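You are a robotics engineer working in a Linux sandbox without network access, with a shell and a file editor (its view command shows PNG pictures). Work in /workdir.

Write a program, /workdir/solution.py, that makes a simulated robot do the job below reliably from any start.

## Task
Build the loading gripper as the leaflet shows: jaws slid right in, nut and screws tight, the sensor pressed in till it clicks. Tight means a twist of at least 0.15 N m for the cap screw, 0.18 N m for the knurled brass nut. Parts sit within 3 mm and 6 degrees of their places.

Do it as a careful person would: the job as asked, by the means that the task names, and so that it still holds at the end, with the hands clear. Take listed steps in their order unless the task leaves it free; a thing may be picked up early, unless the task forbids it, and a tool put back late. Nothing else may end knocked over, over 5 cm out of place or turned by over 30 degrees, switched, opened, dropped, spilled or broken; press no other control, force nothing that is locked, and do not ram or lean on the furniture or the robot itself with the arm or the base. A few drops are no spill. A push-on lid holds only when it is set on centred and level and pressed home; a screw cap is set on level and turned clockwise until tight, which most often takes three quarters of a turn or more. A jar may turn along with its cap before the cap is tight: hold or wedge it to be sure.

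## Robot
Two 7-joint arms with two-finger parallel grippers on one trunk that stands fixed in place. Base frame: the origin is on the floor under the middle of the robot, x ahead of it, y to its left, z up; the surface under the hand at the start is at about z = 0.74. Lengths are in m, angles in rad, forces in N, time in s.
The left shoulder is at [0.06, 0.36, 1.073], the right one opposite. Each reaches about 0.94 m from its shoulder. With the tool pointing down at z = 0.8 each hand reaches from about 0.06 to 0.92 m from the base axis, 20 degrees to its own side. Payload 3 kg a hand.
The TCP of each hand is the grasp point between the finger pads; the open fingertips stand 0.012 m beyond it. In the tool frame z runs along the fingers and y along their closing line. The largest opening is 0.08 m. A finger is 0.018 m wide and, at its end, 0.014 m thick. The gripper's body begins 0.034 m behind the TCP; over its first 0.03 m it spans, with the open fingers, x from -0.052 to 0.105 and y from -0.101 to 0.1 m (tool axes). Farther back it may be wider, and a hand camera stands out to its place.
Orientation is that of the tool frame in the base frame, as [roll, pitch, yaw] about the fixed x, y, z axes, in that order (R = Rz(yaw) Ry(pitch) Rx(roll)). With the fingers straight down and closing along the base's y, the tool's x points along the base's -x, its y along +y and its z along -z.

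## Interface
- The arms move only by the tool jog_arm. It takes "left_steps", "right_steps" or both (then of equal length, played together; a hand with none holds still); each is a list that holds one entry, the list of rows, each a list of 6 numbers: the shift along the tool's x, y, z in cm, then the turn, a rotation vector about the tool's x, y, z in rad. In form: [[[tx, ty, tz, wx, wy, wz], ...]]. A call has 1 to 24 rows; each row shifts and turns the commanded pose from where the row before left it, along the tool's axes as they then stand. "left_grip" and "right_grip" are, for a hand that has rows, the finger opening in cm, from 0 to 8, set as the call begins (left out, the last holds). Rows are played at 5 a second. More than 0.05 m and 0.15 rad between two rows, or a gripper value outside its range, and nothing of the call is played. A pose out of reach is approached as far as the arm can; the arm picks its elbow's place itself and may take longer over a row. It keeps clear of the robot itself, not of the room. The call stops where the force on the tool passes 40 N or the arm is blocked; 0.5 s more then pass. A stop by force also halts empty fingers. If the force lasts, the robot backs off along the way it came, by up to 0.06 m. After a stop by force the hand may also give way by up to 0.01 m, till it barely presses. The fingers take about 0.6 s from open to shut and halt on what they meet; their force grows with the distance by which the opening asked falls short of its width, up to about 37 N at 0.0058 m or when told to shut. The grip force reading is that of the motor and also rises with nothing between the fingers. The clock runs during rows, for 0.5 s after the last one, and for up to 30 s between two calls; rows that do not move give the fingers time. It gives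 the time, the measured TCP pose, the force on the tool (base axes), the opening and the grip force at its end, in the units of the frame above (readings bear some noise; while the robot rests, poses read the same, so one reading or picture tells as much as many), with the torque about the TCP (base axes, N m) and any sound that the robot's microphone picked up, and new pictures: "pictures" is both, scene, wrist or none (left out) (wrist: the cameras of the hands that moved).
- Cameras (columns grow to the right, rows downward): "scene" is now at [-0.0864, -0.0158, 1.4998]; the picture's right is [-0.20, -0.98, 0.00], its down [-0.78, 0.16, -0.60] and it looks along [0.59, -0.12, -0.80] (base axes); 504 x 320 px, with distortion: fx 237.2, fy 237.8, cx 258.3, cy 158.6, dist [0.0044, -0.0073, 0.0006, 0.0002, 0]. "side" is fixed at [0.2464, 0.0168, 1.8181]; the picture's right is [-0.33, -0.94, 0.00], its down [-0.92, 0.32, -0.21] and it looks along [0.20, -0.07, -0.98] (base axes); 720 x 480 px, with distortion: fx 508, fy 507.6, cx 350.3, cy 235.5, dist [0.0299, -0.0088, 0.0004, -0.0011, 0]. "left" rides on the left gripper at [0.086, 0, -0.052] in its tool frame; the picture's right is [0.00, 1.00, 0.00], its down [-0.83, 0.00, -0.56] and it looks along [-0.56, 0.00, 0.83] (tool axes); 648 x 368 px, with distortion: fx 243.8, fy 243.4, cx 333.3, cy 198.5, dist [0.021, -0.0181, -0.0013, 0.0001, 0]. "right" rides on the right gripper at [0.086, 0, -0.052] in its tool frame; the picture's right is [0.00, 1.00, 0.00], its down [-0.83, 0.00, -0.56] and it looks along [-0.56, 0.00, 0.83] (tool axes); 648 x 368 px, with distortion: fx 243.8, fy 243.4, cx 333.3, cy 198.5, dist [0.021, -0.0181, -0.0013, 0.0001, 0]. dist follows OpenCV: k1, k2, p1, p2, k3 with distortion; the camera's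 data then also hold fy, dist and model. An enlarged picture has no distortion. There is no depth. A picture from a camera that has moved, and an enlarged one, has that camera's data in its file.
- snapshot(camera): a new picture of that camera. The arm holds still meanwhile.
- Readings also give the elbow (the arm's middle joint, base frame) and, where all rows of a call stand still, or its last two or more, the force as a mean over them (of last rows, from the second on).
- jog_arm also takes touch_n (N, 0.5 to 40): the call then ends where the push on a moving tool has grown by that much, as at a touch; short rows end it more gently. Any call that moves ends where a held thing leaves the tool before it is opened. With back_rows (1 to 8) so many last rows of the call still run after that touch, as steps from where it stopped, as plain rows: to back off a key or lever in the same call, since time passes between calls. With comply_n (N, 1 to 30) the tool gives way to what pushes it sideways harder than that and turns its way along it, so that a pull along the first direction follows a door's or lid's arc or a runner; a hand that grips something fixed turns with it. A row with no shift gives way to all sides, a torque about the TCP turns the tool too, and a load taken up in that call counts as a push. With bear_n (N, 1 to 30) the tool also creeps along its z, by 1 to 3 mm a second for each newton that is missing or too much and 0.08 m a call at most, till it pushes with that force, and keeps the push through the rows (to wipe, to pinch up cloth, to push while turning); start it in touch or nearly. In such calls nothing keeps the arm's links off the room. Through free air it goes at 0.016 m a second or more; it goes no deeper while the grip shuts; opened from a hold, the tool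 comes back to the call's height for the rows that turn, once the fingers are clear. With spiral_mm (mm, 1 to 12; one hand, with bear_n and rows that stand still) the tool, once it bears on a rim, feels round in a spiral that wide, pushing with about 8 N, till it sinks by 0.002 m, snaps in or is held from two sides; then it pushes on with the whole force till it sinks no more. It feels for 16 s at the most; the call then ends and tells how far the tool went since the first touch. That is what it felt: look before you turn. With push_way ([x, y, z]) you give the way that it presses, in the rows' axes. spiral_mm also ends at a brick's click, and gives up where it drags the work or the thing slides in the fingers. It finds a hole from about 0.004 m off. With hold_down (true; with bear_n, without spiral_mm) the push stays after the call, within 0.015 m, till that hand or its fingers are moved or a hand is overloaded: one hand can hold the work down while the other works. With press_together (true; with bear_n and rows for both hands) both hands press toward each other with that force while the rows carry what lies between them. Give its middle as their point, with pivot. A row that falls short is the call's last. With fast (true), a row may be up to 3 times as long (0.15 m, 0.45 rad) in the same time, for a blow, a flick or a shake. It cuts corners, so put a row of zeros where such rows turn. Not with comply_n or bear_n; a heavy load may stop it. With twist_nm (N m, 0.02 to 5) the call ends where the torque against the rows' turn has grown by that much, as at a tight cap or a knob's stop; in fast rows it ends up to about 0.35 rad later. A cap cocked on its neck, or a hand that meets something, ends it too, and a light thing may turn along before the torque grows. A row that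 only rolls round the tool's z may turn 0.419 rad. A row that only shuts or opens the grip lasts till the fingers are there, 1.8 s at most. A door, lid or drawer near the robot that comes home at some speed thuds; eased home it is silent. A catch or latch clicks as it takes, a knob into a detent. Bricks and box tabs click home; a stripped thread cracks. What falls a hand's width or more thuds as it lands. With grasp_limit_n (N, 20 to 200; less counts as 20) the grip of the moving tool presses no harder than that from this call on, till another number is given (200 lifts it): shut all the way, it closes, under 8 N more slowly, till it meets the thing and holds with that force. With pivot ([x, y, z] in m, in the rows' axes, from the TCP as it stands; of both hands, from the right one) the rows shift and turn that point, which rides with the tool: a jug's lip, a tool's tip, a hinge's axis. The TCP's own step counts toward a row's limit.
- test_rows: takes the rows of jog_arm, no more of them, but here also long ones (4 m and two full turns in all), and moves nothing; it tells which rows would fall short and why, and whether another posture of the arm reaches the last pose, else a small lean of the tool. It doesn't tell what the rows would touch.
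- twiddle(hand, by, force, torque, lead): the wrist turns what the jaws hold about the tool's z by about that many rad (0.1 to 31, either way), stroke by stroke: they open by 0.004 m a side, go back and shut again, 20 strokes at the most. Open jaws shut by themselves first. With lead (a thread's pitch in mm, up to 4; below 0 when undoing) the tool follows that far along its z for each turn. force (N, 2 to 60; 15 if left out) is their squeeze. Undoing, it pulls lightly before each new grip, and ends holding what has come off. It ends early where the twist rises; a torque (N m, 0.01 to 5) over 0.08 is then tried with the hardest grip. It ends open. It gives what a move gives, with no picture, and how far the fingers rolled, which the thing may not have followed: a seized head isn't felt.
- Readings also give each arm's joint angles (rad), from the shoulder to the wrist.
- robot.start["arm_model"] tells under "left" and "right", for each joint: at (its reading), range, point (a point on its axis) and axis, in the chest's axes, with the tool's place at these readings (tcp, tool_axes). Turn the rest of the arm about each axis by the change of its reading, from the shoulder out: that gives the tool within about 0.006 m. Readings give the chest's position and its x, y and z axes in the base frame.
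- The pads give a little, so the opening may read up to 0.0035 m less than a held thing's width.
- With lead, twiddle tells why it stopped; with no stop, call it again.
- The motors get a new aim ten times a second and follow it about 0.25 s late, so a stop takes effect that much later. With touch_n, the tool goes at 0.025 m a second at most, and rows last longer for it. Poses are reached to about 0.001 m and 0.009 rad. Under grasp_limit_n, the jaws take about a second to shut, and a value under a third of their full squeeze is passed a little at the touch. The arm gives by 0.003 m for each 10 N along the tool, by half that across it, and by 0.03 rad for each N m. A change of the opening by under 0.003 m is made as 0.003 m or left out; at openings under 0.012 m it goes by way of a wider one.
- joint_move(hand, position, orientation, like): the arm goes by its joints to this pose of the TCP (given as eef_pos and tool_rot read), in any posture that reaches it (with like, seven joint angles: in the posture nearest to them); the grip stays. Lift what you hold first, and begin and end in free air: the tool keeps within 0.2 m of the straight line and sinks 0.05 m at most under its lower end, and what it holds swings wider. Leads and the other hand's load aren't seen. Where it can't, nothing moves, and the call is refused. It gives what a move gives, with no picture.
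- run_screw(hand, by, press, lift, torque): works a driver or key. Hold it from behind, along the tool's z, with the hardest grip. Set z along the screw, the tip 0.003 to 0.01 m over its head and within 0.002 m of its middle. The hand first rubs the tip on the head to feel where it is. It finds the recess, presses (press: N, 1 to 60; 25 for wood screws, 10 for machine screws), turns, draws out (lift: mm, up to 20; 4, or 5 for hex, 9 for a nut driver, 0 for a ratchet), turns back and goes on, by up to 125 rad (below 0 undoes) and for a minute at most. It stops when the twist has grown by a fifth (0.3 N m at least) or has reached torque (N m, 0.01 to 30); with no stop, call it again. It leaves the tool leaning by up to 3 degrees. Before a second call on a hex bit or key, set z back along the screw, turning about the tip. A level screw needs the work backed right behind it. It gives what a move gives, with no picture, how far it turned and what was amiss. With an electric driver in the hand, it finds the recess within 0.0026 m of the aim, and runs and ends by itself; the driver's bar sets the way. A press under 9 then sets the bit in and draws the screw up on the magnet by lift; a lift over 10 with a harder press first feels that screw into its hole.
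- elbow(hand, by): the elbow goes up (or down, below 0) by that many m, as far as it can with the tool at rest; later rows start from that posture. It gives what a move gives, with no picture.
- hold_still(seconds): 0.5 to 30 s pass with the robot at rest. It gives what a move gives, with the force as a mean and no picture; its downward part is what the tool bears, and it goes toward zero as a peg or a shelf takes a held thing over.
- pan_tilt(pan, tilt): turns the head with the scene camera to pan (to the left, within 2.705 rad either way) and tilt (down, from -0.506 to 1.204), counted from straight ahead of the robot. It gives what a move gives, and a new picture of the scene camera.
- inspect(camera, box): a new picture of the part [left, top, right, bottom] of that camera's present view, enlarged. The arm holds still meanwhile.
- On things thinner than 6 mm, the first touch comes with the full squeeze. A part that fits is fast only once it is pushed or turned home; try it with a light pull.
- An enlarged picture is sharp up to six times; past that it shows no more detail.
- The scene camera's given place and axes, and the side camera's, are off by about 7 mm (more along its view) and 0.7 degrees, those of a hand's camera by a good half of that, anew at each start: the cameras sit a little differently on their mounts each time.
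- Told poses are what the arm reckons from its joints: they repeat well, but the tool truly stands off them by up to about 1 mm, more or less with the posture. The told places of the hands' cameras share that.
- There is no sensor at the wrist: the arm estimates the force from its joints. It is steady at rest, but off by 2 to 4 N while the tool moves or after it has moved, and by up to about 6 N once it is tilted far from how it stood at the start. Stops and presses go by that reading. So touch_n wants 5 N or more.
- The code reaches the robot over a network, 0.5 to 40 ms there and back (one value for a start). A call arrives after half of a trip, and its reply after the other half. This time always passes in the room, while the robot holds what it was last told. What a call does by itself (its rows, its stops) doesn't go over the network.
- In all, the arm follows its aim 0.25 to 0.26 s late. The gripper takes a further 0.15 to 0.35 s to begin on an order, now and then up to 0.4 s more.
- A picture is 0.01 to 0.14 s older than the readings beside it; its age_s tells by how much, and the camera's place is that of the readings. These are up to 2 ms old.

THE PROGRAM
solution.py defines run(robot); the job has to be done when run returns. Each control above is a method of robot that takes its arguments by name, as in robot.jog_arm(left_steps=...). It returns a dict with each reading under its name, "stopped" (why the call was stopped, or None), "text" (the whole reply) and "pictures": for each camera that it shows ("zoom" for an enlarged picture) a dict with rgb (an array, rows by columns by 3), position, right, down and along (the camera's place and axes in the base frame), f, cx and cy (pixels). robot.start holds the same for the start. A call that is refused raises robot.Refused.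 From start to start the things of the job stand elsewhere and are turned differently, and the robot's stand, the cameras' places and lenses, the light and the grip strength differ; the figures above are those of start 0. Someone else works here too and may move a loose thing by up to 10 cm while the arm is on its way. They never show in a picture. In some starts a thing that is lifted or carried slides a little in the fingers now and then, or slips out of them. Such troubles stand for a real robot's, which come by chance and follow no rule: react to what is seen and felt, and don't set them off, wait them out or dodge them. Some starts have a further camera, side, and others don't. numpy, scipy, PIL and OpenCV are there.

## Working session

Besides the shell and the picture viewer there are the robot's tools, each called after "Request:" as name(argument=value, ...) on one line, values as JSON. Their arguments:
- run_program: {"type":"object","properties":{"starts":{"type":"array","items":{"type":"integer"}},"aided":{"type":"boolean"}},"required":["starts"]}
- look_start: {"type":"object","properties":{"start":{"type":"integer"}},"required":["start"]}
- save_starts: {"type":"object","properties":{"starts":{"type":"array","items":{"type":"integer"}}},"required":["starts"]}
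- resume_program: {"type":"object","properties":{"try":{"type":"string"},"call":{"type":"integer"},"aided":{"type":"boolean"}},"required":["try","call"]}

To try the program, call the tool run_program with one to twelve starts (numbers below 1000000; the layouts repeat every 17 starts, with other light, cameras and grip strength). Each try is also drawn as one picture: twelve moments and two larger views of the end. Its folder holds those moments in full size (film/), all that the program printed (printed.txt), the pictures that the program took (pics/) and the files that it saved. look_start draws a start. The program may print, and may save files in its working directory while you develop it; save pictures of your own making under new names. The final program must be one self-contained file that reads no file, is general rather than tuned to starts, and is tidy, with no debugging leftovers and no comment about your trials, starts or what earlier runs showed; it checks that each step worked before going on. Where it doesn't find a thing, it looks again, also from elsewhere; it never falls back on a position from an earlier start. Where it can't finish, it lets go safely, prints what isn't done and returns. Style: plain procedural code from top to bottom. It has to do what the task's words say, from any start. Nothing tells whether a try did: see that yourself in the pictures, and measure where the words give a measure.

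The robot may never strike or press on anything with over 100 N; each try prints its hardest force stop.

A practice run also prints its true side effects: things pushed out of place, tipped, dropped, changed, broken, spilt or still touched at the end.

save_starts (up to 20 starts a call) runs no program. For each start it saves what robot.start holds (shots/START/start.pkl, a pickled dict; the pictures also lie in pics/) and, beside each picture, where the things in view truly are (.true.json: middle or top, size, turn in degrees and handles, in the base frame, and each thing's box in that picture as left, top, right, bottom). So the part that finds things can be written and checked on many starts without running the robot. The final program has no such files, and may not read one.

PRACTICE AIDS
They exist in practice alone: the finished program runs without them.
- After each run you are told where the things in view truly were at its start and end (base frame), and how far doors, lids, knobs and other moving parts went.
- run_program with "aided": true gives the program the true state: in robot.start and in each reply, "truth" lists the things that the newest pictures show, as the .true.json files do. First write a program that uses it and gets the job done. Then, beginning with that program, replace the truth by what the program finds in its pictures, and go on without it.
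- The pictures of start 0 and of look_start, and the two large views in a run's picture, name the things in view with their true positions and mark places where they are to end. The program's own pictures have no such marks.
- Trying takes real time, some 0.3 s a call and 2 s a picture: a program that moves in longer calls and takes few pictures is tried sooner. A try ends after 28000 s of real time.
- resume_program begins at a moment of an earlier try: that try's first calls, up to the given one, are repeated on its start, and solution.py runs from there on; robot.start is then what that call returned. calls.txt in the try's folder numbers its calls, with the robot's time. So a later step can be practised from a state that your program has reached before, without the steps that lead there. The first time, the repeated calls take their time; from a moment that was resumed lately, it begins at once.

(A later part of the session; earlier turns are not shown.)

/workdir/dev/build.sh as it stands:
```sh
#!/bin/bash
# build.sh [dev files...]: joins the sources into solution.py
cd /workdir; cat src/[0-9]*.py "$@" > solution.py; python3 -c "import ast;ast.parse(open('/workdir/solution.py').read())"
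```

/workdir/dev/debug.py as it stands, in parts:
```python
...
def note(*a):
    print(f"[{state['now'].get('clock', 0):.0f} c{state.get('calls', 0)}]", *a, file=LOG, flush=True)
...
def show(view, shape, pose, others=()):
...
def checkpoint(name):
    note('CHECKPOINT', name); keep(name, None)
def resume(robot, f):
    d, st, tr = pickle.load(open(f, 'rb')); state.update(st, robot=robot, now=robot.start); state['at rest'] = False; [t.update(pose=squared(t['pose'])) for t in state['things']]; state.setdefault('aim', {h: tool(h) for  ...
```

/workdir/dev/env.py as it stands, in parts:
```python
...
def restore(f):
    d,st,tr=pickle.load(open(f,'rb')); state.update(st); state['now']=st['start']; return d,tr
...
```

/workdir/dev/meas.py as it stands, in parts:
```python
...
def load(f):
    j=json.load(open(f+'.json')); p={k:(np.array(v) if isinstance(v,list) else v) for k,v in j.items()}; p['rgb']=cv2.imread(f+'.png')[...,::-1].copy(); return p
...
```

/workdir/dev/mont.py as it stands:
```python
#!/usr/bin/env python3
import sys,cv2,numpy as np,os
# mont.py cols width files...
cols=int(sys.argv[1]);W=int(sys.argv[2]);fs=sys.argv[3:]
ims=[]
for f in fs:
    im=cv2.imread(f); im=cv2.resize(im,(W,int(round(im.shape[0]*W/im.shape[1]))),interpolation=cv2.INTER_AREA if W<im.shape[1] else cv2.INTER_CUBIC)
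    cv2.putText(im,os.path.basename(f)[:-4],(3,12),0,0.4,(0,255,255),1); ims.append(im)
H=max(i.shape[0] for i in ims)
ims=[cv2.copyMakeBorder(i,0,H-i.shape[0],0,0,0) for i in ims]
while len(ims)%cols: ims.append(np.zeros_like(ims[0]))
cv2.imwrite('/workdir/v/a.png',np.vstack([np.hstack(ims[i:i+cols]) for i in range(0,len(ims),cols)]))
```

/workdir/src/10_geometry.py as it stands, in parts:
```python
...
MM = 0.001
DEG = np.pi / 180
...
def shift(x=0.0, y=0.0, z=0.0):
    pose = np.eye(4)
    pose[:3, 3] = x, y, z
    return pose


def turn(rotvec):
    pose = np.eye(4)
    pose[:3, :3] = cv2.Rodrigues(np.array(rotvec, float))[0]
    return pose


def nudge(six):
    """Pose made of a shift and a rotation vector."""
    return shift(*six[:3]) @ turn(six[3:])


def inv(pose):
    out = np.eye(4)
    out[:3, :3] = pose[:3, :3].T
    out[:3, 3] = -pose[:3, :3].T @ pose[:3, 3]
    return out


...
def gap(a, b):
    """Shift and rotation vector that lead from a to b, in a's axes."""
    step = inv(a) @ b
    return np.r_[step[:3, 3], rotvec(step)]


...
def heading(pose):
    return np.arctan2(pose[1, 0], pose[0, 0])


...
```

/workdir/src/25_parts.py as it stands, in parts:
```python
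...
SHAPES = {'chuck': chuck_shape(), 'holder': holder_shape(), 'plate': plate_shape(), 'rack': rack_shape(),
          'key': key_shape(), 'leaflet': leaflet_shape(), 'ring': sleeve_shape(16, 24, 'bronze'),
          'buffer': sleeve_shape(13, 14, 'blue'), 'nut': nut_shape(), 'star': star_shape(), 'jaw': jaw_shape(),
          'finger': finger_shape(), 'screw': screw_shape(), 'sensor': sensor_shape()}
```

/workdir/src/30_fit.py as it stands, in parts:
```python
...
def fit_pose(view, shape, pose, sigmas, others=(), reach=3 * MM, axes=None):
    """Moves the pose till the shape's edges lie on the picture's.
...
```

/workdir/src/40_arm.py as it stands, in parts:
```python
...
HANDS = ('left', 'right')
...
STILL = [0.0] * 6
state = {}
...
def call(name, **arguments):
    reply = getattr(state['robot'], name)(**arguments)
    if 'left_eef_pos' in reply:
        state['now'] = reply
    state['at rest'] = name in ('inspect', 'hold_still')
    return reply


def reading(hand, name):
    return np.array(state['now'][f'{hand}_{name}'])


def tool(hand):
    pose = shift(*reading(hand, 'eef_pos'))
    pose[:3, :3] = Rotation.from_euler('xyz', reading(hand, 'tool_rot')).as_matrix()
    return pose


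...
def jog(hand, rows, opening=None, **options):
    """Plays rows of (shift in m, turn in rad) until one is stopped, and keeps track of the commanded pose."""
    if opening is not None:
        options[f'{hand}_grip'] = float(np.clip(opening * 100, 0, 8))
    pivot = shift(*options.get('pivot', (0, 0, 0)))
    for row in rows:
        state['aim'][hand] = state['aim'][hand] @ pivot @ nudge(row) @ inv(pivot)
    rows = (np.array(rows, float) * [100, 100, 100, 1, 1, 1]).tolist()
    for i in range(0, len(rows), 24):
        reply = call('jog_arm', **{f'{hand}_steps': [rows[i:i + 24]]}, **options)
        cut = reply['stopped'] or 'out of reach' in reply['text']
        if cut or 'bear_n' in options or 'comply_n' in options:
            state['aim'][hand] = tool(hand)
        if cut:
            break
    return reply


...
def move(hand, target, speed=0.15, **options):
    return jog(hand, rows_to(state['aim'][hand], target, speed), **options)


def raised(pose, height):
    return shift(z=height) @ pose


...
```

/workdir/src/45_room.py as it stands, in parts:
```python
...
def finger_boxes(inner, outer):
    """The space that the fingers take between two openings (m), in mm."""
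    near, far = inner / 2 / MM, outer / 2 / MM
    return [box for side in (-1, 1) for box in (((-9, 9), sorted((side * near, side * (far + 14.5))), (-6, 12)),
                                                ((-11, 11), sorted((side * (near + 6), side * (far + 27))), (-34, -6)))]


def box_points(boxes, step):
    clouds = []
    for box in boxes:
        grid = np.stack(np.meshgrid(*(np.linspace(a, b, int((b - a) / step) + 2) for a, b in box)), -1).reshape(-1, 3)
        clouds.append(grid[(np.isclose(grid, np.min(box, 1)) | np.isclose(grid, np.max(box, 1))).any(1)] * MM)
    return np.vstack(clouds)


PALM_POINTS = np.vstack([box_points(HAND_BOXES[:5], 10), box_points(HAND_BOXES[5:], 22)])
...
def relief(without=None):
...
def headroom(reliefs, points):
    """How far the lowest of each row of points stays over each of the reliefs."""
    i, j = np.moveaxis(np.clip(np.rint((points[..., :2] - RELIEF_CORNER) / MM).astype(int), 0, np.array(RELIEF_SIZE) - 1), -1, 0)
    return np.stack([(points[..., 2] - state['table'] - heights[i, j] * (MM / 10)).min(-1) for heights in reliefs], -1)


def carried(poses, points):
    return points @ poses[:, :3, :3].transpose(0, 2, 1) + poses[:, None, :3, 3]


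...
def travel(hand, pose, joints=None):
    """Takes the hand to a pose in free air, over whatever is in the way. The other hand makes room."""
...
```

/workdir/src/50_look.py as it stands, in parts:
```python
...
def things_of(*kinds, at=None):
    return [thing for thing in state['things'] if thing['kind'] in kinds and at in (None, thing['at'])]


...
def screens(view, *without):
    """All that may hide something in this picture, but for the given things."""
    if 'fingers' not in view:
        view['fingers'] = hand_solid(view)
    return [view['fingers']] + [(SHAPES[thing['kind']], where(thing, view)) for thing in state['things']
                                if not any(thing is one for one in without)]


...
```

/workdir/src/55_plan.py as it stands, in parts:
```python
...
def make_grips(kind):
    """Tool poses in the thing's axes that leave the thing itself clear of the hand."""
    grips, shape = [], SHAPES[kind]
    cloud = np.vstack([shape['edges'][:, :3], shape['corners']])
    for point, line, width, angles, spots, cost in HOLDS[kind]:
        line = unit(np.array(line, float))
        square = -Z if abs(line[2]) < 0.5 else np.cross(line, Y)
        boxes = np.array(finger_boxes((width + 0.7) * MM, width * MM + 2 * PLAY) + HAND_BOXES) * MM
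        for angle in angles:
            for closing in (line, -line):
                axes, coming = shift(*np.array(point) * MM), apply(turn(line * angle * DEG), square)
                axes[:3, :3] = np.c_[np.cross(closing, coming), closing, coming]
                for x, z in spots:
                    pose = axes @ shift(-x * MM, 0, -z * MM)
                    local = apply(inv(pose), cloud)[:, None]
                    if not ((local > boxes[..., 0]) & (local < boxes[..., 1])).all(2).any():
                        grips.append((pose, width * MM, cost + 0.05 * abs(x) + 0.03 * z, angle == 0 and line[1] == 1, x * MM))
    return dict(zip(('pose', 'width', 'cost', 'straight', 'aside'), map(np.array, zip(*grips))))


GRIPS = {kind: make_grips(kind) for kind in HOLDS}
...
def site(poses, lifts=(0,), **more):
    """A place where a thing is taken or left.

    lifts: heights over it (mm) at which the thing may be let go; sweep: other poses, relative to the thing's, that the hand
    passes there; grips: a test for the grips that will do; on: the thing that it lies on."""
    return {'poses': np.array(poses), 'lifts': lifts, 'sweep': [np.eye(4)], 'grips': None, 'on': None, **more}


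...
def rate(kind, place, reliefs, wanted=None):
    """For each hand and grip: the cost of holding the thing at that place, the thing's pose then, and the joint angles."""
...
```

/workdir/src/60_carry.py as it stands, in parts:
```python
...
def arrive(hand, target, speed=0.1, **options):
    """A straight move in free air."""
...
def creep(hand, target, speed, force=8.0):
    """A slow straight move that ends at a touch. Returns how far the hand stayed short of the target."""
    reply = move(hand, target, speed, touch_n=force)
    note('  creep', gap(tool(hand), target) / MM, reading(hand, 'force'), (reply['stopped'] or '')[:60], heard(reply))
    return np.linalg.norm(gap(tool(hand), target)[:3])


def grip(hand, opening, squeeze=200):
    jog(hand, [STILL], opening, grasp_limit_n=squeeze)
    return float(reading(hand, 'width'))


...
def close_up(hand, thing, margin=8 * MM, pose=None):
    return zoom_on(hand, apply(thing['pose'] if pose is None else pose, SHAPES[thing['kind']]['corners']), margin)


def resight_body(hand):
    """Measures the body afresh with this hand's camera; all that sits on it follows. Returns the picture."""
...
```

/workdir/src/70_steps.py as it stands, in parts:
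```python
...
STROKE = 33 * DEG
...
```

Request:
resume_program(try="021_start0", call=284)

```text
start 0: the program ran to its end; ended at 521 s after 29 calls; force stops 0; side effects: none; picture: runs/023_start0/film.png
truly, at the start (base frame, m): base jaw middle [0.61, 0.056, 0.757], turned 103.0 degrees; gripper finger middle [0.346, 0.01, 0.765], turned -73.0 degrees; base jaw middle [0.527, 0.054, 0.757], turned 45.0 degrees; gripper finger middle [0.441, 0.242, 0.765], turned -120.0 degrees; base jaw middle [0.513, 0.163, 0.757], turned -36.0 degrees; gripper finger middle [0.522, 0.292, 0.765], turned -138.0 degrees; bronze ring middle [0.522, -0.184, 0.752], turned 47.0 degrees; blue buffer middle [0.384, 0.171, 0.747], turned -87.0 degrees; pusher star middle [0.42, -0.188, 0.747], turned -148.0 degrees; cap screw middle [0.588, -0.203, 0.745], turned 140.0 degrees; cap screw middle [0.414, -0.303, 0.745], turned 37.0 degrees; cap screw middle [0.562, -0.339, 0.745], turned 153.0 degrees; knurled brass nut middle [0.442, -0.463, 0.746], turned 117.0 degrees; green sensor middle [0.565, -0.5, 0.749], turned 10.0 degrees; cross-handled hex key middle [0.652, -0.345, 0.798], turned -83.0 degrees; screw rack middle [0.51, -0.34, 0.754], turned -90.0 degrees
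truly, at the end (base frame, m): base jaw middle [0.582, -0.034, 0.813], turned 60.0 degrees; gripper finger middle [0.581, -0.108, 0.848], turned -60.0 degrees; base jaw middle [0.518, -0.07, 0.813], turned -180.0 degrees; gripper finger middle [0.583, -0.032, 0.848], turned 60.0 degrees; base jaw middle [0.58, -0.106, 0.813], turned -60.0 degrees; gripper finger middle [0.516, -0.069, 0.848], turned 180.0 degrees; bronze ring middle [0.56, -0.07, 0.808], turned 176.0 degrees; blue buffer middle [0.56, -0.07, 0.827], turned -43.0 degrees; pusher star middle [0.555, -0.079, 0.84], turned 150.0 degrees; cap screw middle [0.588, -0.203, 0.745], turned 140.0 degrees; cap screw middle [0.585, -0.028, 0.835], turned 75.0 degrees; cap screw middle [0.562, -0.339, 0.745], turned 153.0 degrees; knurled brass nut middle [0.56, -0.07, 0.853], turned -99.0 degrees; green sensor middle [0.565, -0.5, 0.749], turned 10.0 degrees; leaflet middle [0.834, -0.066, 0.873], turned -86.0 degrees; cross-handled hex key middle [0.652, -0.345, 0.798], turned -83.0 degrees
```

```bash
cd /workdir; cat > dev/lg.sh <<'E'
#!/bin/bash
# lg.sh RUN [tail lines]
sed 's/  */ /g' /workdir/runs/$1*/log.txt | grep -v ' found ' | cut -c1-${3:-200} | tail -${2:-60}
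E
chmod +x dev/lg.sh; dev/lg.sh 023; ls runs/023_start0; python3 dev/mont.py 2 700 runs/023_start0/s*.jpg
```

```text
[489 c284] plan screw left to fitted 2.61 0.49 2.11 tilts [21, 60] grip [-7.794 0. 25.5 ]
[495 c288] sight screw [ 0.477 3.214 -0.328 43.836 1.97 -7.228] 0.85
[497 c289] arrive 0 [-0.288 0.874 1.135 -1.799 3.819 4.718]
[498 c291] sight screw [-0.655 0.527 0.743 16.106 -4.677 -2.662] 0.88
[499 c292] arrive 0 [-0.184 0.293 0.476 -1.75 -0.51 2.225]
[500 c293] creep [-0.107 0.167 0.499 -1.401 -0.508 3.162] [0. 0.9 0.4] 
[501 c294] creep [-0.281 0.42 -0.504 -1.401 -0.508 3.162] [ 0.5 -0.2 1.3] 
[502 c295] grip 12.0 37.0 [ 0.5 -0.1 1.5]
[506 c298] held [-0.172 -0.107 -0.482 1.396 32.39 2.418] 0.98 0.98 12.0
[511 c302] body [-0.624 -0.888 1.45 -0.687 -0.591 -6.867] 0.96
[511 c303] base finger [ 0.453 0.144 -0.299 -0.642 1.952 -8.027] 0.72
[511 c304] held [ 0.266 0.012 -0.177 0.865 0.129 1.392] 0.97 0.97 12.0
[513 c305] arrive 0 [-0.159 0.04 0.39 -2.765 -0.63 5.493]
[515 c306] creep [ 0.009 -0.441 0.086 4.883 -0.585 0.751] [ 1.5 1.6 -0.8] 
[517 c307] creep [-0.127 -0.133 0.25 4.883 -0.585 0.751] [1.5 0.5 0.1] 
[521 c312] body [-0.098 -0.148 -0.316 -0.364 0.029 2.251] 0.93
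[521 c313] fitted screw [-0.24 -0.027 0.328 -5.295 3.66 0.044] 0.98
[521 c313] screw in finger [ 0.24 0.027 -0.672 5.749 8.317 -3141.533]
[521 c313] CHECKPOINT c8
c8.pkl
calls.txt
film
film.png
log.txt
pics
printed.txt
s0288.jpg
s0288.pkl
s0291.jpg
s0291.pkl
s0298.jpg
s0298.pkl
s0303.jpg
s0303.pkl
s0304.jpg
s0304.pkl
s0313.jpg
s0313.pkl
solution.py
```

View /workdir/v/a.png

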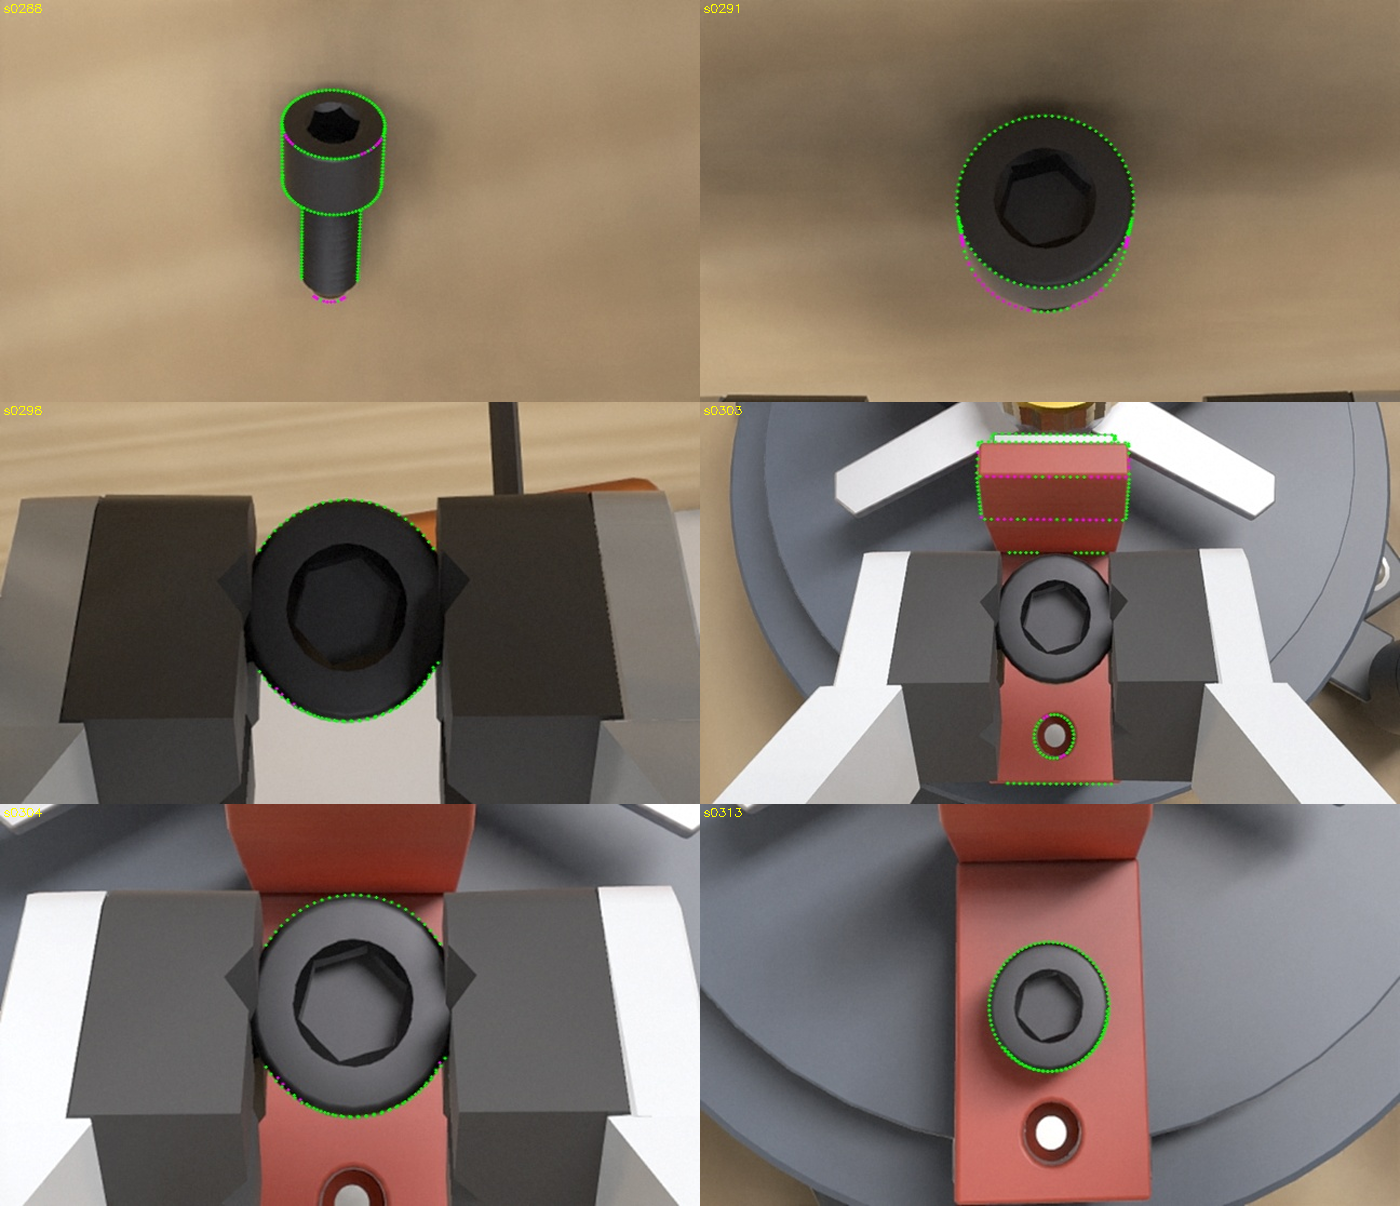

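```bash
cd /workdir; cat > dev/e6.py <<'E'
def say(tag,h,r):
    note(tag,(tool(h)[:3,3]/MM).round(1),round(heading(tool(h))/DEG),'F',reading(h,'force'),'T',reading(h,'torque'),'w',reading(h,'width'),reading(h,'grip_force'),
         [l for l in r['text'].splitlines() if not l.startswith(('left_','right_','chest','head','clock','left j','right j'))])
def run(robot):
    resume(robot,'/workdir/runs/023_start0/c8.pkl'); state['calls']=313
    try:
        f=things_of('finger')[0]; th=things_of('screw',at='fitted')[0]
        home=f['pose']@shift(z=-7.5*MM)
        place=site([home@shift(z=1.2*MM),home@shift(z=1.2*MM)@turn(Z*np.pi)],sweep=[turn(Z*a) for a in (0,-STROKE,STROKE)],grips=lambda g,t:g['straight']&(np.abs(g['aside'])>4*MM))
        best=rate('screw',place,relief(th))
        note(np.sort(best['cost'].ravel())[:8])
        h,g=np.unravel_index(best['cost'].argmin(),best['cost'].shape); hand=HANDS[h]; G=GRIPS['screw']['pose'][g]
        pose=best['pose'][h,g]
        travel(hand,raised(pose@G,0.05),best['joints'][h,g])
        resight_body(hand)
        view=close_up(hand,f,4*MM); others=screens(view,f)
        seen=fit_pose(view,SHAPES['finger'],f['pose'],[1*MM,1*MM,0.5*MM,0.002,0.002,0.02],others,2*MM)[0]; show(view,SHAPES['finger'],seen,others)
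        note('finger',gap(f['pose'],seen)/MM)
        pose=seen@inv(f['pose'])@pose; f['pose']=seen
        arrive(hand,raised(pose@G,0.018),0.05,opening=0.02)
        creep(hand,pose@G,0.01)
        axis=inv(G)[:3,3]*[1,1,0]
        def roll(a,n,**kw): return jog(hand,[np.r_[0,0,0,0,0,a/n]]*n,pivot=axis.tolist(),**kw)
        say('back',hand,roll(-STROKE,4))
        for i in range(14):
            r=jog(hand,[STILL],0,grasp_limit_n=200)
            if i<3: say('grip',hand,r)
            r=roll(2*STROKE,8,twist_nm=0.2); say('turn',hand,r)
            r=jog(hand,[STILL],0.018)
            r=roll(-2*STROKE,3,fast=True)
            if i<3: say('back',hand,r)
            if i%4==1:
                view=close_up(hand,th,6*MM); others=screens(view,th)
                seen=fit_pose(view,SHAPES['screw'],th['pose'],[.5*MM,.5*MM,3*MM,0.002,0.002,0.002],others,3*MM)[0]; show(view,SHAPES['screw'],seen,others)
                th['pose']=seen; note('screw',gap(f['pose'],seen)/MM)
        state['x']=(hand,axis)
        checkpoint('c8')
    except Trouble as e: note('TROUBLE',e); print(e)
E
dev/build.sh dev/debug.py dev/e6.py
```

```text
(no output)
```

Request:
resume_program(try="023_start0", call=313)

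```text
start 0: the program crashed; ended at 521 s after 0 calls; force stops 0; side effects: none; picture: runs/024_start0/film.png
truly, at the start (base frame, m): base jaw middle [0.61, 0.056, 0.757], turned 103.0 degrees; gripper finger middle [0.346, 0.01, 0.765], turned -73.0 degrees; base jaw middle [0.527, 0.054, 0.757], turned 45.0 degrees; gripper finger middle [0.441, 0.242, 0.765], turned -120.0 degrees; base jaw middle [0.513, 0.163, 0.757], turned -36.0 degrees; gripper finger middle [0.522, 0.292, 0.765], turned -138.0 degrees; bronze ring middle [0.522, -0.184, 0.752], turned 47.0 degrees; blue buffer middle [0.384, 0.171, 0.747], turned -87.0 degrees; pusher star middle [0.42, -0.188, 0.747], turned -148.0 degrees; cap screw middle [0.588, -0.203, 0.745], turned 140.0 degrees; cap screw middle [0.414, -0.303, 0.745], turned 37.0 degrees; cap screw middle [0.562, -0.339, 0.745], turned 153.0 degrees; knurled brass nut middle [0.442, -0.463, 0.746], turned 117.0 degrees; green sensor middle [0.565, -0.5, 0.749], turned 10.0 degrees; cross-handled hex key middle [0.652, -0.345, 0.798], turned -83.0 degrees; screw rack middle [0.51, -0.34, 0.754], turned -90.0 degrees
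truly, at the end (base frame, m): base jaw middle [0.582, -0.034, 0.813], turned 60.0 degrees; gripper finger middle [0.581, -0.108, 0.848], turned -60.0 degrees; base jaw middle [0.518, -0.07, 0.813], turned -180.0 degrees; gripper finger middle [0.583, -0.032, 0.848], turned 60.0 degrees; base jaw middle [0.58, -0.106, 0.813], turned -60.0 degrees; gripper finger middle [0.516, -0.069, 0.848], turned 180.0 degrees; bronze ring middle [0.56, -0.07, 0.808], turned 176.0 degrees; blue buffer middle [0.56, -0.07, 0.827], turned -43.0 degrees; pusher star middle [0.555, -0.079, 0.84], turned 150.0 degrees; cap screw middle [0.588, -0.203, 0.745], turned 140.0 degrees; cap screw middle [0.585, -0.028, 0.835], turned 75.0 degrees; cap screw middle [0.562, -0.339, 0.745], turned 153.0 degrees; knurled brass nut middle [0.56, -0.07, 0.853], turned -99.0 degrees; green sensor middle [0.565, -0.5, 0.749], turned 10.0 degrees; leaflet middle [0.834, -0.066, 0.873], turned -86.0 degrees; cross-handled hex key middle [0.652, -0.345, 0.798], turned -83.0 degrees
Traceback (most recent call last):
  File "solution.py", line 1599, in run
    travel(hand,raised(pose@G,0.05),best['joints'][h,g])
    ~~~~~~^^^^^^^^^^^^^^^^^^^^^^^^^^^^^^^^^^^^^^^^^^^^^^
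  File "solution.py", line 985, in travel
    joints, margin = postures(hand, pose[None], None if joints is None else joints[None])
                     ~~~~~~~~^^^^^^^^^^^^^^^^^^^^^^^^^^^^^^^^^^^^^^^^^^^^^^^^^^^^^^^^^^^^
  File "solution.py", line 788, in postures
    spin = Rotation.from_matrix(poses[:, :3, :3] @ now[:, :3, :3].transpose(0, 2, 1)).as_rotvec()
           ~~~~~~~~~~~~~~~~~~~~^^^^^^^^^^^^^^^^^^^^^^^^^^^^^^^^^^^^^^^^^^^^^^^^^^^^^^
  File "scipy/spatial/transform/_rotation.pyx", line 1143, in scipy.spatial.transform._rotation.Rotation.from_matrix
ValueError: Non-positive determinant (left-handed or null coordinate frame) in rotation matrix 0: [[0. 0. 0.]
 [0. 0. 0.]
 [0. 0. 0.]].
```

```bash
cd /workdir; dev/lg.sh 024 60 260; python3 dev/mont.py 3 480 runs/024_start0/s*.jpg
```

```text
[521 c313] [inf inf inf inf inf inf inf inf][ WARN:0@0.007] global loadsave.cpp:275 findDecoder imread_('runs/024_start0/s*.jpg'): can't open/read file: check file path/integrity
Traceback (most recent call last):
  File "/workdir/dev/mont.py", line 7, in <module>
    im=cv2.imread(f); im=cv2.resize(im,(W,int(round(im.shape[0]*W/im.shape[1]))),interpolation=cv2.INTER_AREA if W<im.shape[1] else cv2.INTER_CUBIC)
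                                                    ^^^^^^^^
AttributeError: 'NoneType' object has no attribute 'shape'
```

```bash
cd /workdir; cat > /tmp/t.py <<'E'
exec(open('/workdir/dev/env.py').read())
restore('/workdir/runs/023_start0/c8.pkl')
f=things_of('finger')[0]; th=things_of('screw',at='fitted')[0]
home=f['pose']@shift(z=-6.3*MM); G=GRIPS['screw']; R=relief(th)
for g in np.flatnonzero(G['straight']&(abs(G['aside'])>4*MM)):
  for a in (0,-20,20,-28,28,-33,33):
    P=(home@turn(Z*a*DEG)@G['pose'][g])[None]
    print(g,a,(inv(home)@P[0])[:3,3]/MM,headroom(R,carried(P,box_points(finger_boxes(.013,.023),3)))/MM,headroom(R,carried(P,PALM_POINTS))/MM)
for t in things_of('finger','jaw','chuck'): print(t['kind'],(t['pose'][2,3]-state['table'])/MM)
E
python3 /tmp/t.py
```

```text
chuck 56.505141382220735
finger 83.88856816985657
finger 84.77805367289504
finger 84.28320768758756
jaw 57.18060638765454
jaw 57.79009126887679
jaw 57.274539705657546
```

```bash
cd /workdir; sed -i 's/angle == 0 and line\[1\] == 1/angle == 0 and line[1] > 0.99/' src/55_plan.py; python3 /tmp/t.py
```

```text
243 0 [-5. -0. 30.] [[  2.198 -29.513 -37.513 -38.321]] [[5.703 5.696 5.696 5.682]]
243 -20 [-4.698  1.71  30.   ] [[-34.385 -38.289 -38.298 -38.319]] [[5.703 5.701 5.701 5.449]]
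243 20 [-4.698 -1.71  30.   ] [[-35.713 -38.213 -38.307 -38.322]] [[5.795 5.695 5.695 4.775]]
243 -28 [-4.415  2.347 30.   ] [[-38.283 -38.292 -38.301 -38.301]] [[5.713 5.697 5.697 5.444]]
243 28 [-4.415 -2.347 30.   ] [[-38.21  -38.303 -38.31  -38.323]] [[5.7   5.7   4.787 4.775]]
243 -33 [-4.193  2.723 30.   ] [[-38.285 -38.294 -38.303 -38.303]] [[5.71  5.71  5.456 5.44 ]]
243 33 [-4.193 -2.723 30.   ] [[-38.21  -38.305 -38.31  -38.322]] [[5.703 4.987 4.787 4.774]]
244 0 [ 5. -0. 30.] [[  2.2     2.195   2.193 -32.317]] [[12.409  6.609  5.695  5.681]]
244 -20 [ 4.698 -1.71  30.   ] [[  2.198   2.196   2.196 -38.296]] [[5.716 5.716 5.701 5.685]]
244 20 [ 4.698  1.71  30.   ] [[  2.2     2.197   2.191 -38.23 ]] [[5.794 5.794 5.694 5.683]]
244 -28 [ 4.415 -2.347 30.   ] [[  2.199   2.198 -29.483 -38.297]] [[5.713 5.713 5.697 5.681]]
244 28 [ 4.415  2.347 30.   ] [[  2.199   2.195 -28.621 -38.321]] [[5.699 5.699 5.699 5.687]]
244 -33 [ 4.193 -2.723 30.   ] [[  2.199 -11.483 -30.784 -38.302]] [[5.71  5.71  5.695 5.457]]
244 33 [ 4.193  2.723 30.   ] [[  2.201 -10.616 -32.121 -38.321]] [[5.701 5.701 5.701 4.773]]
248 0 [ 5. -0. 30.] [[  2.2     2.195   2.193 -32.317]] [[12.409  6.609  5.695  5.681]]
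248 -20 [ 4.698 -1.71  30.   ] [[  2.198   2.196   2.196 -38.296]] [[5.716 5.716 5.701 5.685]]
248 20 [ 4.698  1.71  30.   ] [[  2.2     2.197   2.191 -38.23 ]] [[5.794 5.794 5.694 5.683]]
248 -28 [ 4.415 -2.347 30.   ] [[  2.199   2.198 -29.483 -38.297]] [[5.713 5.713 5.697 5.681]]
248 28 [ 4.415  2.347 30.   ] [[  2.199   2.195 -28.621 -38.321]] [[5.699 5.699 5.699 5.687]]
248 -33 [ 4.193 -2.723 30.   ] [[  2.199 -11.483 -30.784 -38.302]] [[5.71  5.71  5.695 5.457]]
248 33 [ 4.193  2.723 30.   ] [[  2.201 -10.616 -32.121 -38.321]] [[5.701 5.701 5.701 4.773]]
249 0 [-5. -0. 30.] [[  2.198 -29.513 -37.513 -38.321]] [[5.703 5.696 5.696 5.682]]
249 -20 [-4.698  1.71  30.   ] [[-34.385 -38.289 -38.298 -38.319]] [[5.703 5.701 5.701 5.449]]
249 20 [-4.698 -1.71  30.   ] [[-35.713 -38.213 -38.307 -38.322]] [[5.795 5.695 5.695 4.775]]
249 -28 [-4.415  2.347 30.   ] [[-38.283 -38.292 -38.301 -38.301]] [[5.713 5.697 5.697 5.444]]
249 28 [-4.415 -2.347 30.   ] [[-38.21  -38.303 -38.31  -38.323]] [[5.7   5.7   4.787 4.775]]
249 -33 [-4.193  2.723 30.   ] [[-38.285 -38.294 -38.303 -38.303]] [[5.71  5.71  5.456 5.44 ]]
249 33 [-4.193 -2.723 30.   ] [[-38.21  -38.305 -38.31  -38.322]] [[5.703 4.987 4.787 4.774]]
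chuck 56.505141382220735
finger 83.88856816985657
finger 84.77805367289504
finger 84.28320768758756
jaw 57.18060638765454
jaw 57.79009126887679
jaw 57.274539705657546
```

```bash
cd /workdir; dev/build.sh dev/debug.py dev/e6.py
```

```text
(no output)
```

Request:
resume_program(try="023_start0", call=313)

```text
start 0: the program ran to its end; ended at 622 s after 72 calls; force stops 0; side effects: none; picture: runs/025_start0/film.png
truly, at the start (base frame, m): base jaw middle [0.61, 0.056, 0.757], turned 103.0 degrees; gripper finger middle [0.346, 0.01, 0.765], turned -73.0 degrees; base jaw middle [0.527, 0.054, 0.757], turned 45.0 degrees; gripper finger middle [0.441, 0.242, 0.765], turned -120.0 degrees; base jaw middle [0.513, 0.163, 0.757], turned -36.0 degrees; gripper finger middle [0.522, 0.292, 0.765], turned -138.0 degrees; bronze ring middle [0.522, -0.184, 0.752], turned 47.0 degrees; blue buffer middle [0.384, 0.171, 0.747], turned -87.0 degrees; pusher star middle [0.42, -0.188, 0.747], turned -148.0 degrees; cap screw middle [0.588, -0.203, 0.745], turned 140.0 degrees; cap screw middle [0.414, -0.303, 0.745], turned 37.0 degrees; cap screw middle [0.562, -0.339, 0.745], turned 153.0 degrees; knurled brass nut middle [0.442, -0.463, 0.746], turned 117.0 degrees; green sensor middle [0.565, -0.5, 0.749], turned 10.0 degrees; cross-handled hex key middle [0.652, -0.345, 0.798], turned -83.0 degrees; screw rack middle [0.51, -0.34, 0.754], turned -90.0 degrees
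truly, at the end (base frame, m): base jaw middle [0.584, -0.029, 0.813], turned 60.0 degrees; gripper finger middle [0.581, -0.108, 0.848], turned -60.0 degrees; base jaw middle [0.518, -0.07, 0.813], turned -180.0 degrees; gripper finger middle [0.585, -0.027, 0.848], turned 62.0 degrees; base jaw middle [0.58, -0.106, 0.813], turned -60.0 degrees; gripper finger middle [0.516, -0.069, 0.848], turned 180.0 degrees; pusher star middle [0.555, -0.079, 0.84], turned 150.0 degrees; cap screw middle [0.588, -0.203, 0.745], turned 140.0 degrees; cap screw middle [0.587, -0.024, 0.832], turned -133.0 degrees; cap screw middle [0.562, -0.339, 0.745], turned 153.0 degrees; knurled brass nut middle [0.56, -0.07, 0.853], turned -99.0 degrees; green sensor middle [0.565, -0.5, 0.749], turned 10.0 degrees; leaflet middle [0.834, -0.066, 0.873], turned -86.0 degrees; cross-handled hex key middle [0.652, -0.345, 0.798], turned -83.0 degrees; screw rack middle [0.51, -0.34, 0.754], turned -90.0 degrees; key stand middle [0.652, -0.345, 0.76], turned -83.0 degrees
```

```bash
cd /workdir; dev/lg.sh 025 60 260; python3 dev/mont.py 3 480 runs/025_start0/s*.jpg
```

```text
[521 c313] [3.051 3.051 3.131 3.131 4.016 4.016 inf inf]
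[528 c317] body [ 0.813 0.744 -1.323 0.205 0.183 0.456] 0.91
[528 c318] finger [ 1.015 -0.037 -0.727 1.538 -4.899 13.321]
[529 c319] arrive 0 [-0.035 0.095 -0.276 1.449 0.883 1.419]
[532 c320] creep [ 0.287 0.256 -0.278 -0.736 0.885 1.418] [-0.5 0.1 -0.4] 
[533 c321] back [584.4 -23.6 846.7] -86 F [-1.4 0.3 -0.2] T [-0.06 -0.11 -0.17] w 0.0205 0.0 []
[534 c322] grip [584.4 -23.5 846.9] -86 F [-2.1 0.6 0.4] T [-0.08 -0.15 -0.18] w 0.012 36.7 []
[537 c323] turn [589.3 -25.9 846.6] -153 F [-4.2 3.1 -0.3] T [-0.16 0.05 -0.04] w 0.012 37.5 []
[540 c325] back [585.3 -23.8 846.3] -86 F [ 0.2 0. -1.4] T [-0.08 -0.04 -0.09] w 0.0179 0.1 []
[541 c326] grip [585.2 -23.7 847.5] -86 F [-0.8 0.5 1.2] T [-0.15 0.01 -0.07] w 0.0117 36.7 []
[543 c327] turn [588.7 -25.6 847.2] -153 F [-2.2 0.3 1.5] T [-0.25 0.2 -0.01] w 0.0117 37.2 []
[546 c329] back [585.3 -23.7 846.6] -86 F [0.1 0.2 1.5] T [-0.09 -0.02 -0.06] w 0.0177 0.1 []
[546 c331] screw [ -0.526 -0.409 0.509 1.549 -6.432 3128.297]
[548 c332] grip [585.3 -23.8 846.6] -87 F [0.3 0.6 1.6] T [-0.1 -0.04 -0.09] w 0.0117 37.2 []
[550 c333] turn [588.8 -25.7 846.6] -153 F [-2.2 1.7 0.7] T [-0.14 0.07 -0.12] w 0.0117 37.2 []
[552 c335] back [584.6 -23. 847.1] -86 F [ 1. -1.2 -0.9] T [ 0.1 0.14 -0.04] w 0.0177 0.1 []
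[557 c337] turn [588.7 -25.7 847.1] -153 F [-3.4 0.6 0.3] T [-0.07 0.08 -0.03] w 0.0117 36.7 []
[562 c341] turn [588.5 -25.4 846.6] -153 F [-2.2 3. -0.7] T [-0.16 0.09 -0.07] w 0.012 36.8 []
[568 c345] turn [588.7 -25.2 846.5] -153 F [-3.9 0.5 -1.1] T [ 0.04 0.14 -0.04] w 0.012 36.7 []
[572 c349] screw [ -0.16 -1.009 0.111 1.651 -7.215 3128.295]
[575 c351] turn [588.5 -24.9 846.5] -153 F [-3.8 1.5 -1.3] T [ 0. 0.2 -0.11] w 0.0122 36.7 []
[580 c355] turn [588.2 -24.5 846.3] -153 F [-4.8 2.1 1. ] T [-0.08 0.08 -0.05] w 0.0122 37.6 []
[586 c359] turn [588.3 -25. 846.7] -153 F [-3.5 1.3 -0.7] T [-0.04 0.17 -0.09] w 0.012 36.9 []
[592 c363] turn [588. -24.6 846.6] -153 F [-5.4 3.2 -0.3] T [-0.02 0.04 -0.07] w 0.0117 37.3 []
[596 c367] screw [ 0.207 -1.524 0.694 2.137 -7.201 3128.296]
[600 c369] turn [587.7 -24.2 846.5] -153 F [-5.7 3.2 0.3] T [ 0.1 0.09 -0.09] w 0.0117 37.2 []
[607 c373] turn [587.2 -23.6 846.7] -153 F [-6.3 4.2 1.8] T [ 0.04 0.06 -0.11] w 0.0117 37.1 []
[613 c377] turn [587.2 -23.4 846.4] -153 F [-6. 4.8 -0.4] T [-0.13 0.14 0.04] w 0.0117 37.4 []
[618 c381] turn [587.6 -24. 846.6] -153 F [-5. 6.3 1.3] T [-0.35 0.2 -0.1 ] w 0.0117 36.7 []
[622 c385] screw [ 0.494 -2.035 -0.226 2.597 -7.297 3128.296]
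[622 c385] CHECKPOINT c8
```

```bash
cd /workdir; for d in runs/012* runs/013* runs/02[1-5]*; do echo $d $(stat -c %y $d/solution.py | cut -c12-19) $(ls -tr $d | head -2 | tail -1) $(stat -c %y $d/film.png | cut -c12-19) $(tail -1 $d/calls.txt | cut -c1-60); done; tail -3 runs/025_start0/calls.txt | cut -c1-300
```

```text
runs/012_start1 02:42:14 calls.txt 00:00:00 12 16.2 s joint_move
runs/012_start11 02:42:12 calls.txt 00:00:00 12 15.6 s joint_move
runs/012_start12 02:41:47 calls.txt 00:00:00 12 16.8 s joint_move
runs/012_start13 02:41:43 calls.txt 00:00:00 12 17.0 s joint_move
runs/012_start15 02:41:43 calls.txt 00:00:00 12 14.8 s joint_move
runs/012_start16 02:41:15 calls.txt 00:00:00 12 15.8 s joint_move
runs/012_start3 02:41:13 calls.txt 00:00:00 12 14.8 s joint_move
runs/012_start4 02:41:17 calls.txt 00:00:00 12 16.8 s joint_move
runs/012_start5 02:42:11 calls.txt 00:00:00 12 16.4 s joint_move
runs/012_start6 02:41:16 calls.txt 00:00:00 12 16.8 s joint_move
runs/012_start9 02:41:44 calls.txt 00:00:00 12 16.6 s joint_move
runs/013_start0 03:01:49 calls.txt 00:00:00 33 45.7 s inspect
runs/013_start8 03:01:50 calls.txt 00:00:00 29 44.4 s inspect
runs/021_start0 03:42:13 calls.txt 00:00:00 284 488.7 s inspect
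runs/022_start0 03:55:25 calls.txt 00:00:00 287 494.7 s inspect
runs/023_start0 04:01:23 calls.txt 00:00:00 313 520.8 s inspect
runs/024_start0 04:04:03 calls.txt 00:00:00 313 520.8 s inspect
runs/025_start0 04:05:53 calls.txt 00:00:00 385 622.1 s inspect
383 621.1 s jog_arm
384 622.1 s hold_still
385 622.1 s inspect
```

View /workdir/v/a.png

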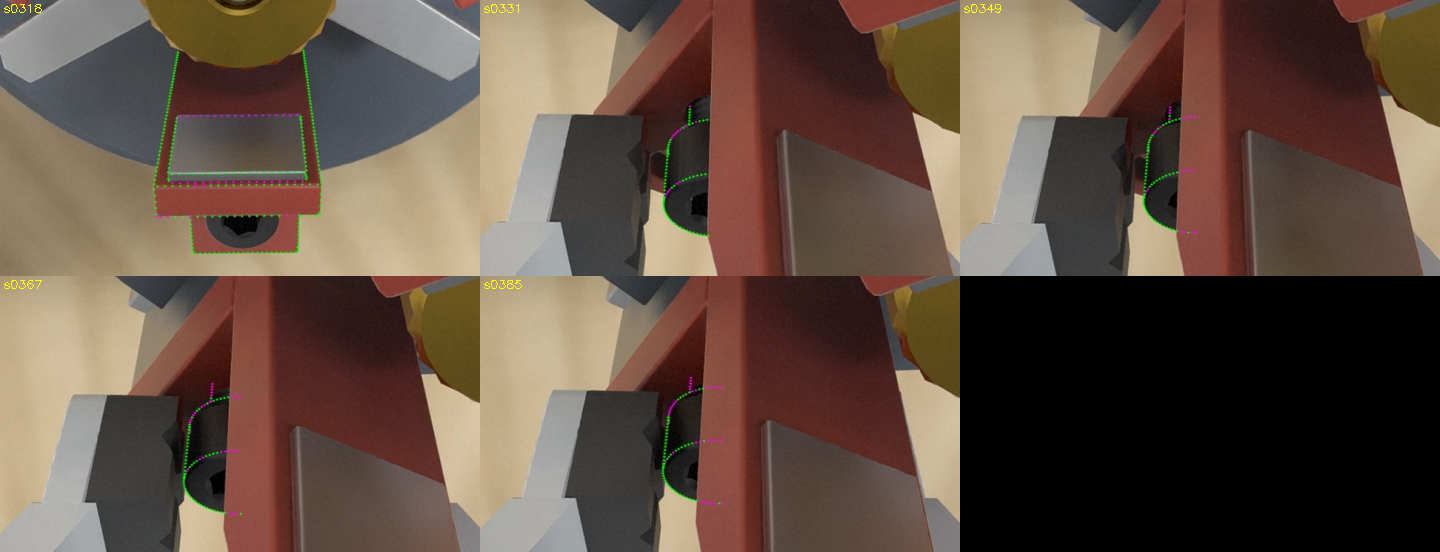

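```bash
cd /workdir; python3 - <<'E'
import cv2,pickle,numpy as np
ims=[]
for f in ('runs/025_start0/s0331.pkl','runs/023_start0/s0303.pkl'):
    v=pickle.load(open(f,'rb'))[0]; im=(255*(v['rgb'][...,::-1]/255)**0.6).astype(np.uint8); print(im.shape)
    ims.append(im)
a=ims[0]; h,w=a.shape[:2]; a=a[int(h*.35):,int(w*.08):int(w*.55)]
b=ims[1]; b=b[int(h*.35):,int(w*.2):int(w*.67)]
cv2.imwrite('v/a.png',np.hstack([cv2.resize(x,(700,560),interpolation=cv2.INTER_CUBIC) for x in (a,b)]))
E
```

```text
(372, 648, 3)
(372, 648, 3)
```

View /workdir/v/a.png

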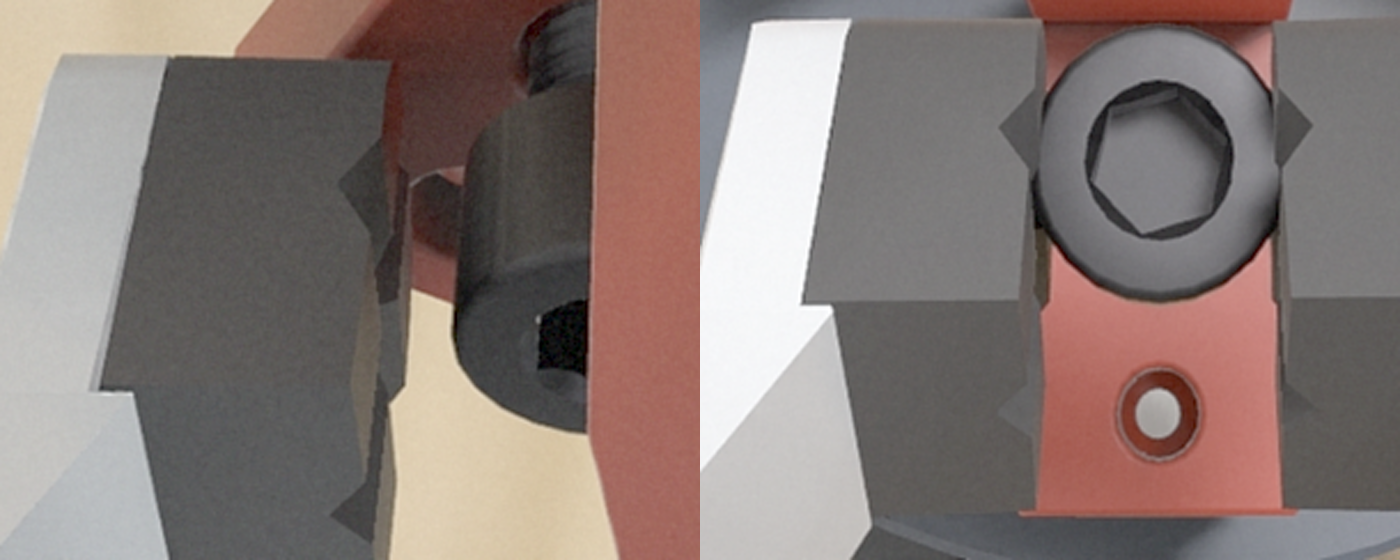

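```bash
cd /workdir; python3 - <<'E'
s=open('src/40_arm.py').read()
a=s.index('    pivot = shift(*options'); b=s.index('    rows = (np.array(rows, float)')
s=s[:a]+'''    for row in rows:
        state['aim'][hand] = state['aim'][hand] @ nudge(row)
'''+s[b:]
s=s.replace('''def raised(pose, height):''','''def follow(hand, poses, **options):
    """One row to each of the poses."""
    return jog(hand, [gap(a, b) for a, b in zip([state['aim'][hand]] + poses, poses)], **options)


def raised(pose, height):''')
open('src/40_arm.py','w').write(s)
E
cat > dev/e6.py <<'E'
def say(tag,h,r):
    note(tag,(tool(h)[:3,3]/MM).round(1),round(heading(tool(h))/DEG),'F',reading(h,'force'),'T',reading(h,'torque'),'w',reading(h,'width'),reading(h,'grip_force'),
         [l for l in r['text'].splitlines() if not l.startswith(('left_','right_','chest','head','clock','left j','right j'))])
def run(robot):
    resume(robot,'/workdir/runs/023_start0/c8.pkl'); state['calls']=313
    try:
        f=things_of('finger')[0]; th=things_of('screw',at='fitted')[0]
        home=f['pose']@shift(z=-7.5*MM)
        place=site([home@shift(z=1.2*MM)],sweep=[turn(Z*a) for a in (0,-STROKE,STROKE)],grips=lambda g,t:g['straight']&(g['aside']<-4*MM))
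        best=rate('screw',place,relief(th))
        note(np.sort(best['cost'].ravel())[:8])
        h,g=np.unravel_index(best['cost'].argmin(),best['cost'].shape); hand=HANDS[h]; G=GRIPS['screw']['pose'][g]
        pose=best['pose'][h,g]
        travel(hand,raised(pose@G,0.05),best['joints'][h,g])
        resight_body(hand)
        def look():
            view=close_up(hand,f,4*MM); others=screens(view,f)
            seen=fit_pose(view,SHAPES['finger'],f['pose'],[1*MM,1*MM,0.5*MM,0.002,0.002,0.02],others,2*MM)[0]
            note('finger',gap(f['pose'],seen)/MM); f['pose']=seen
            others=screens(view,th)
            seen=fit_pose(view,SHAPES['screw'],th['pose'],[.3*MM,.3*MM,3*MM,0.002,0.002,0.002],others,3*MM)[0]; show(view,SHAPES['screw'],seen,others)
            th['pose']=seen; note('screw',gap(f['pose'],seen)/MM)
        look()
        pose=f['pose']@shift(z=-6.3*MM)
        arrive(hand,raised(pose@G,0.018),0.05,opening=0.02)
        creep(hand,pose@G,0.01)
        arc=[pose@shift(-1*MM*s)@turn(Z*STROKE*(1-2*s))@G for s in np.linspace(0,1,5)]
        follow(hand,arc[1::-1],fast=True)
        for i in range(40):
            r=follow(hand,arc,opening=0,fast=True,twist_nm=0.2,grasp_limit_n=200); say('turn',hand,r)
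            if r['stopped']:
                say('hold',hand,call('hold_still',seconds=1)); grip(hand,0.018); say('free',hand,call('hold_still',seconds=1)); look()
                state['n']=state.get('n',0)+1
                if state['n']>3: break
                move(hand,arc[0],opening=0.018)
            else: r=follow(hand,[state['aim'][hand]]+arc[-2::-1],opening=0.018,fast=True)
            if i%8==1: look()
        checkpoint('c8')
    except Trouble as e: note('TROUBLE',e); print(e)
E
dev/build.sh dev/debug.py dev/e6.py
```

```text
(no output)
```

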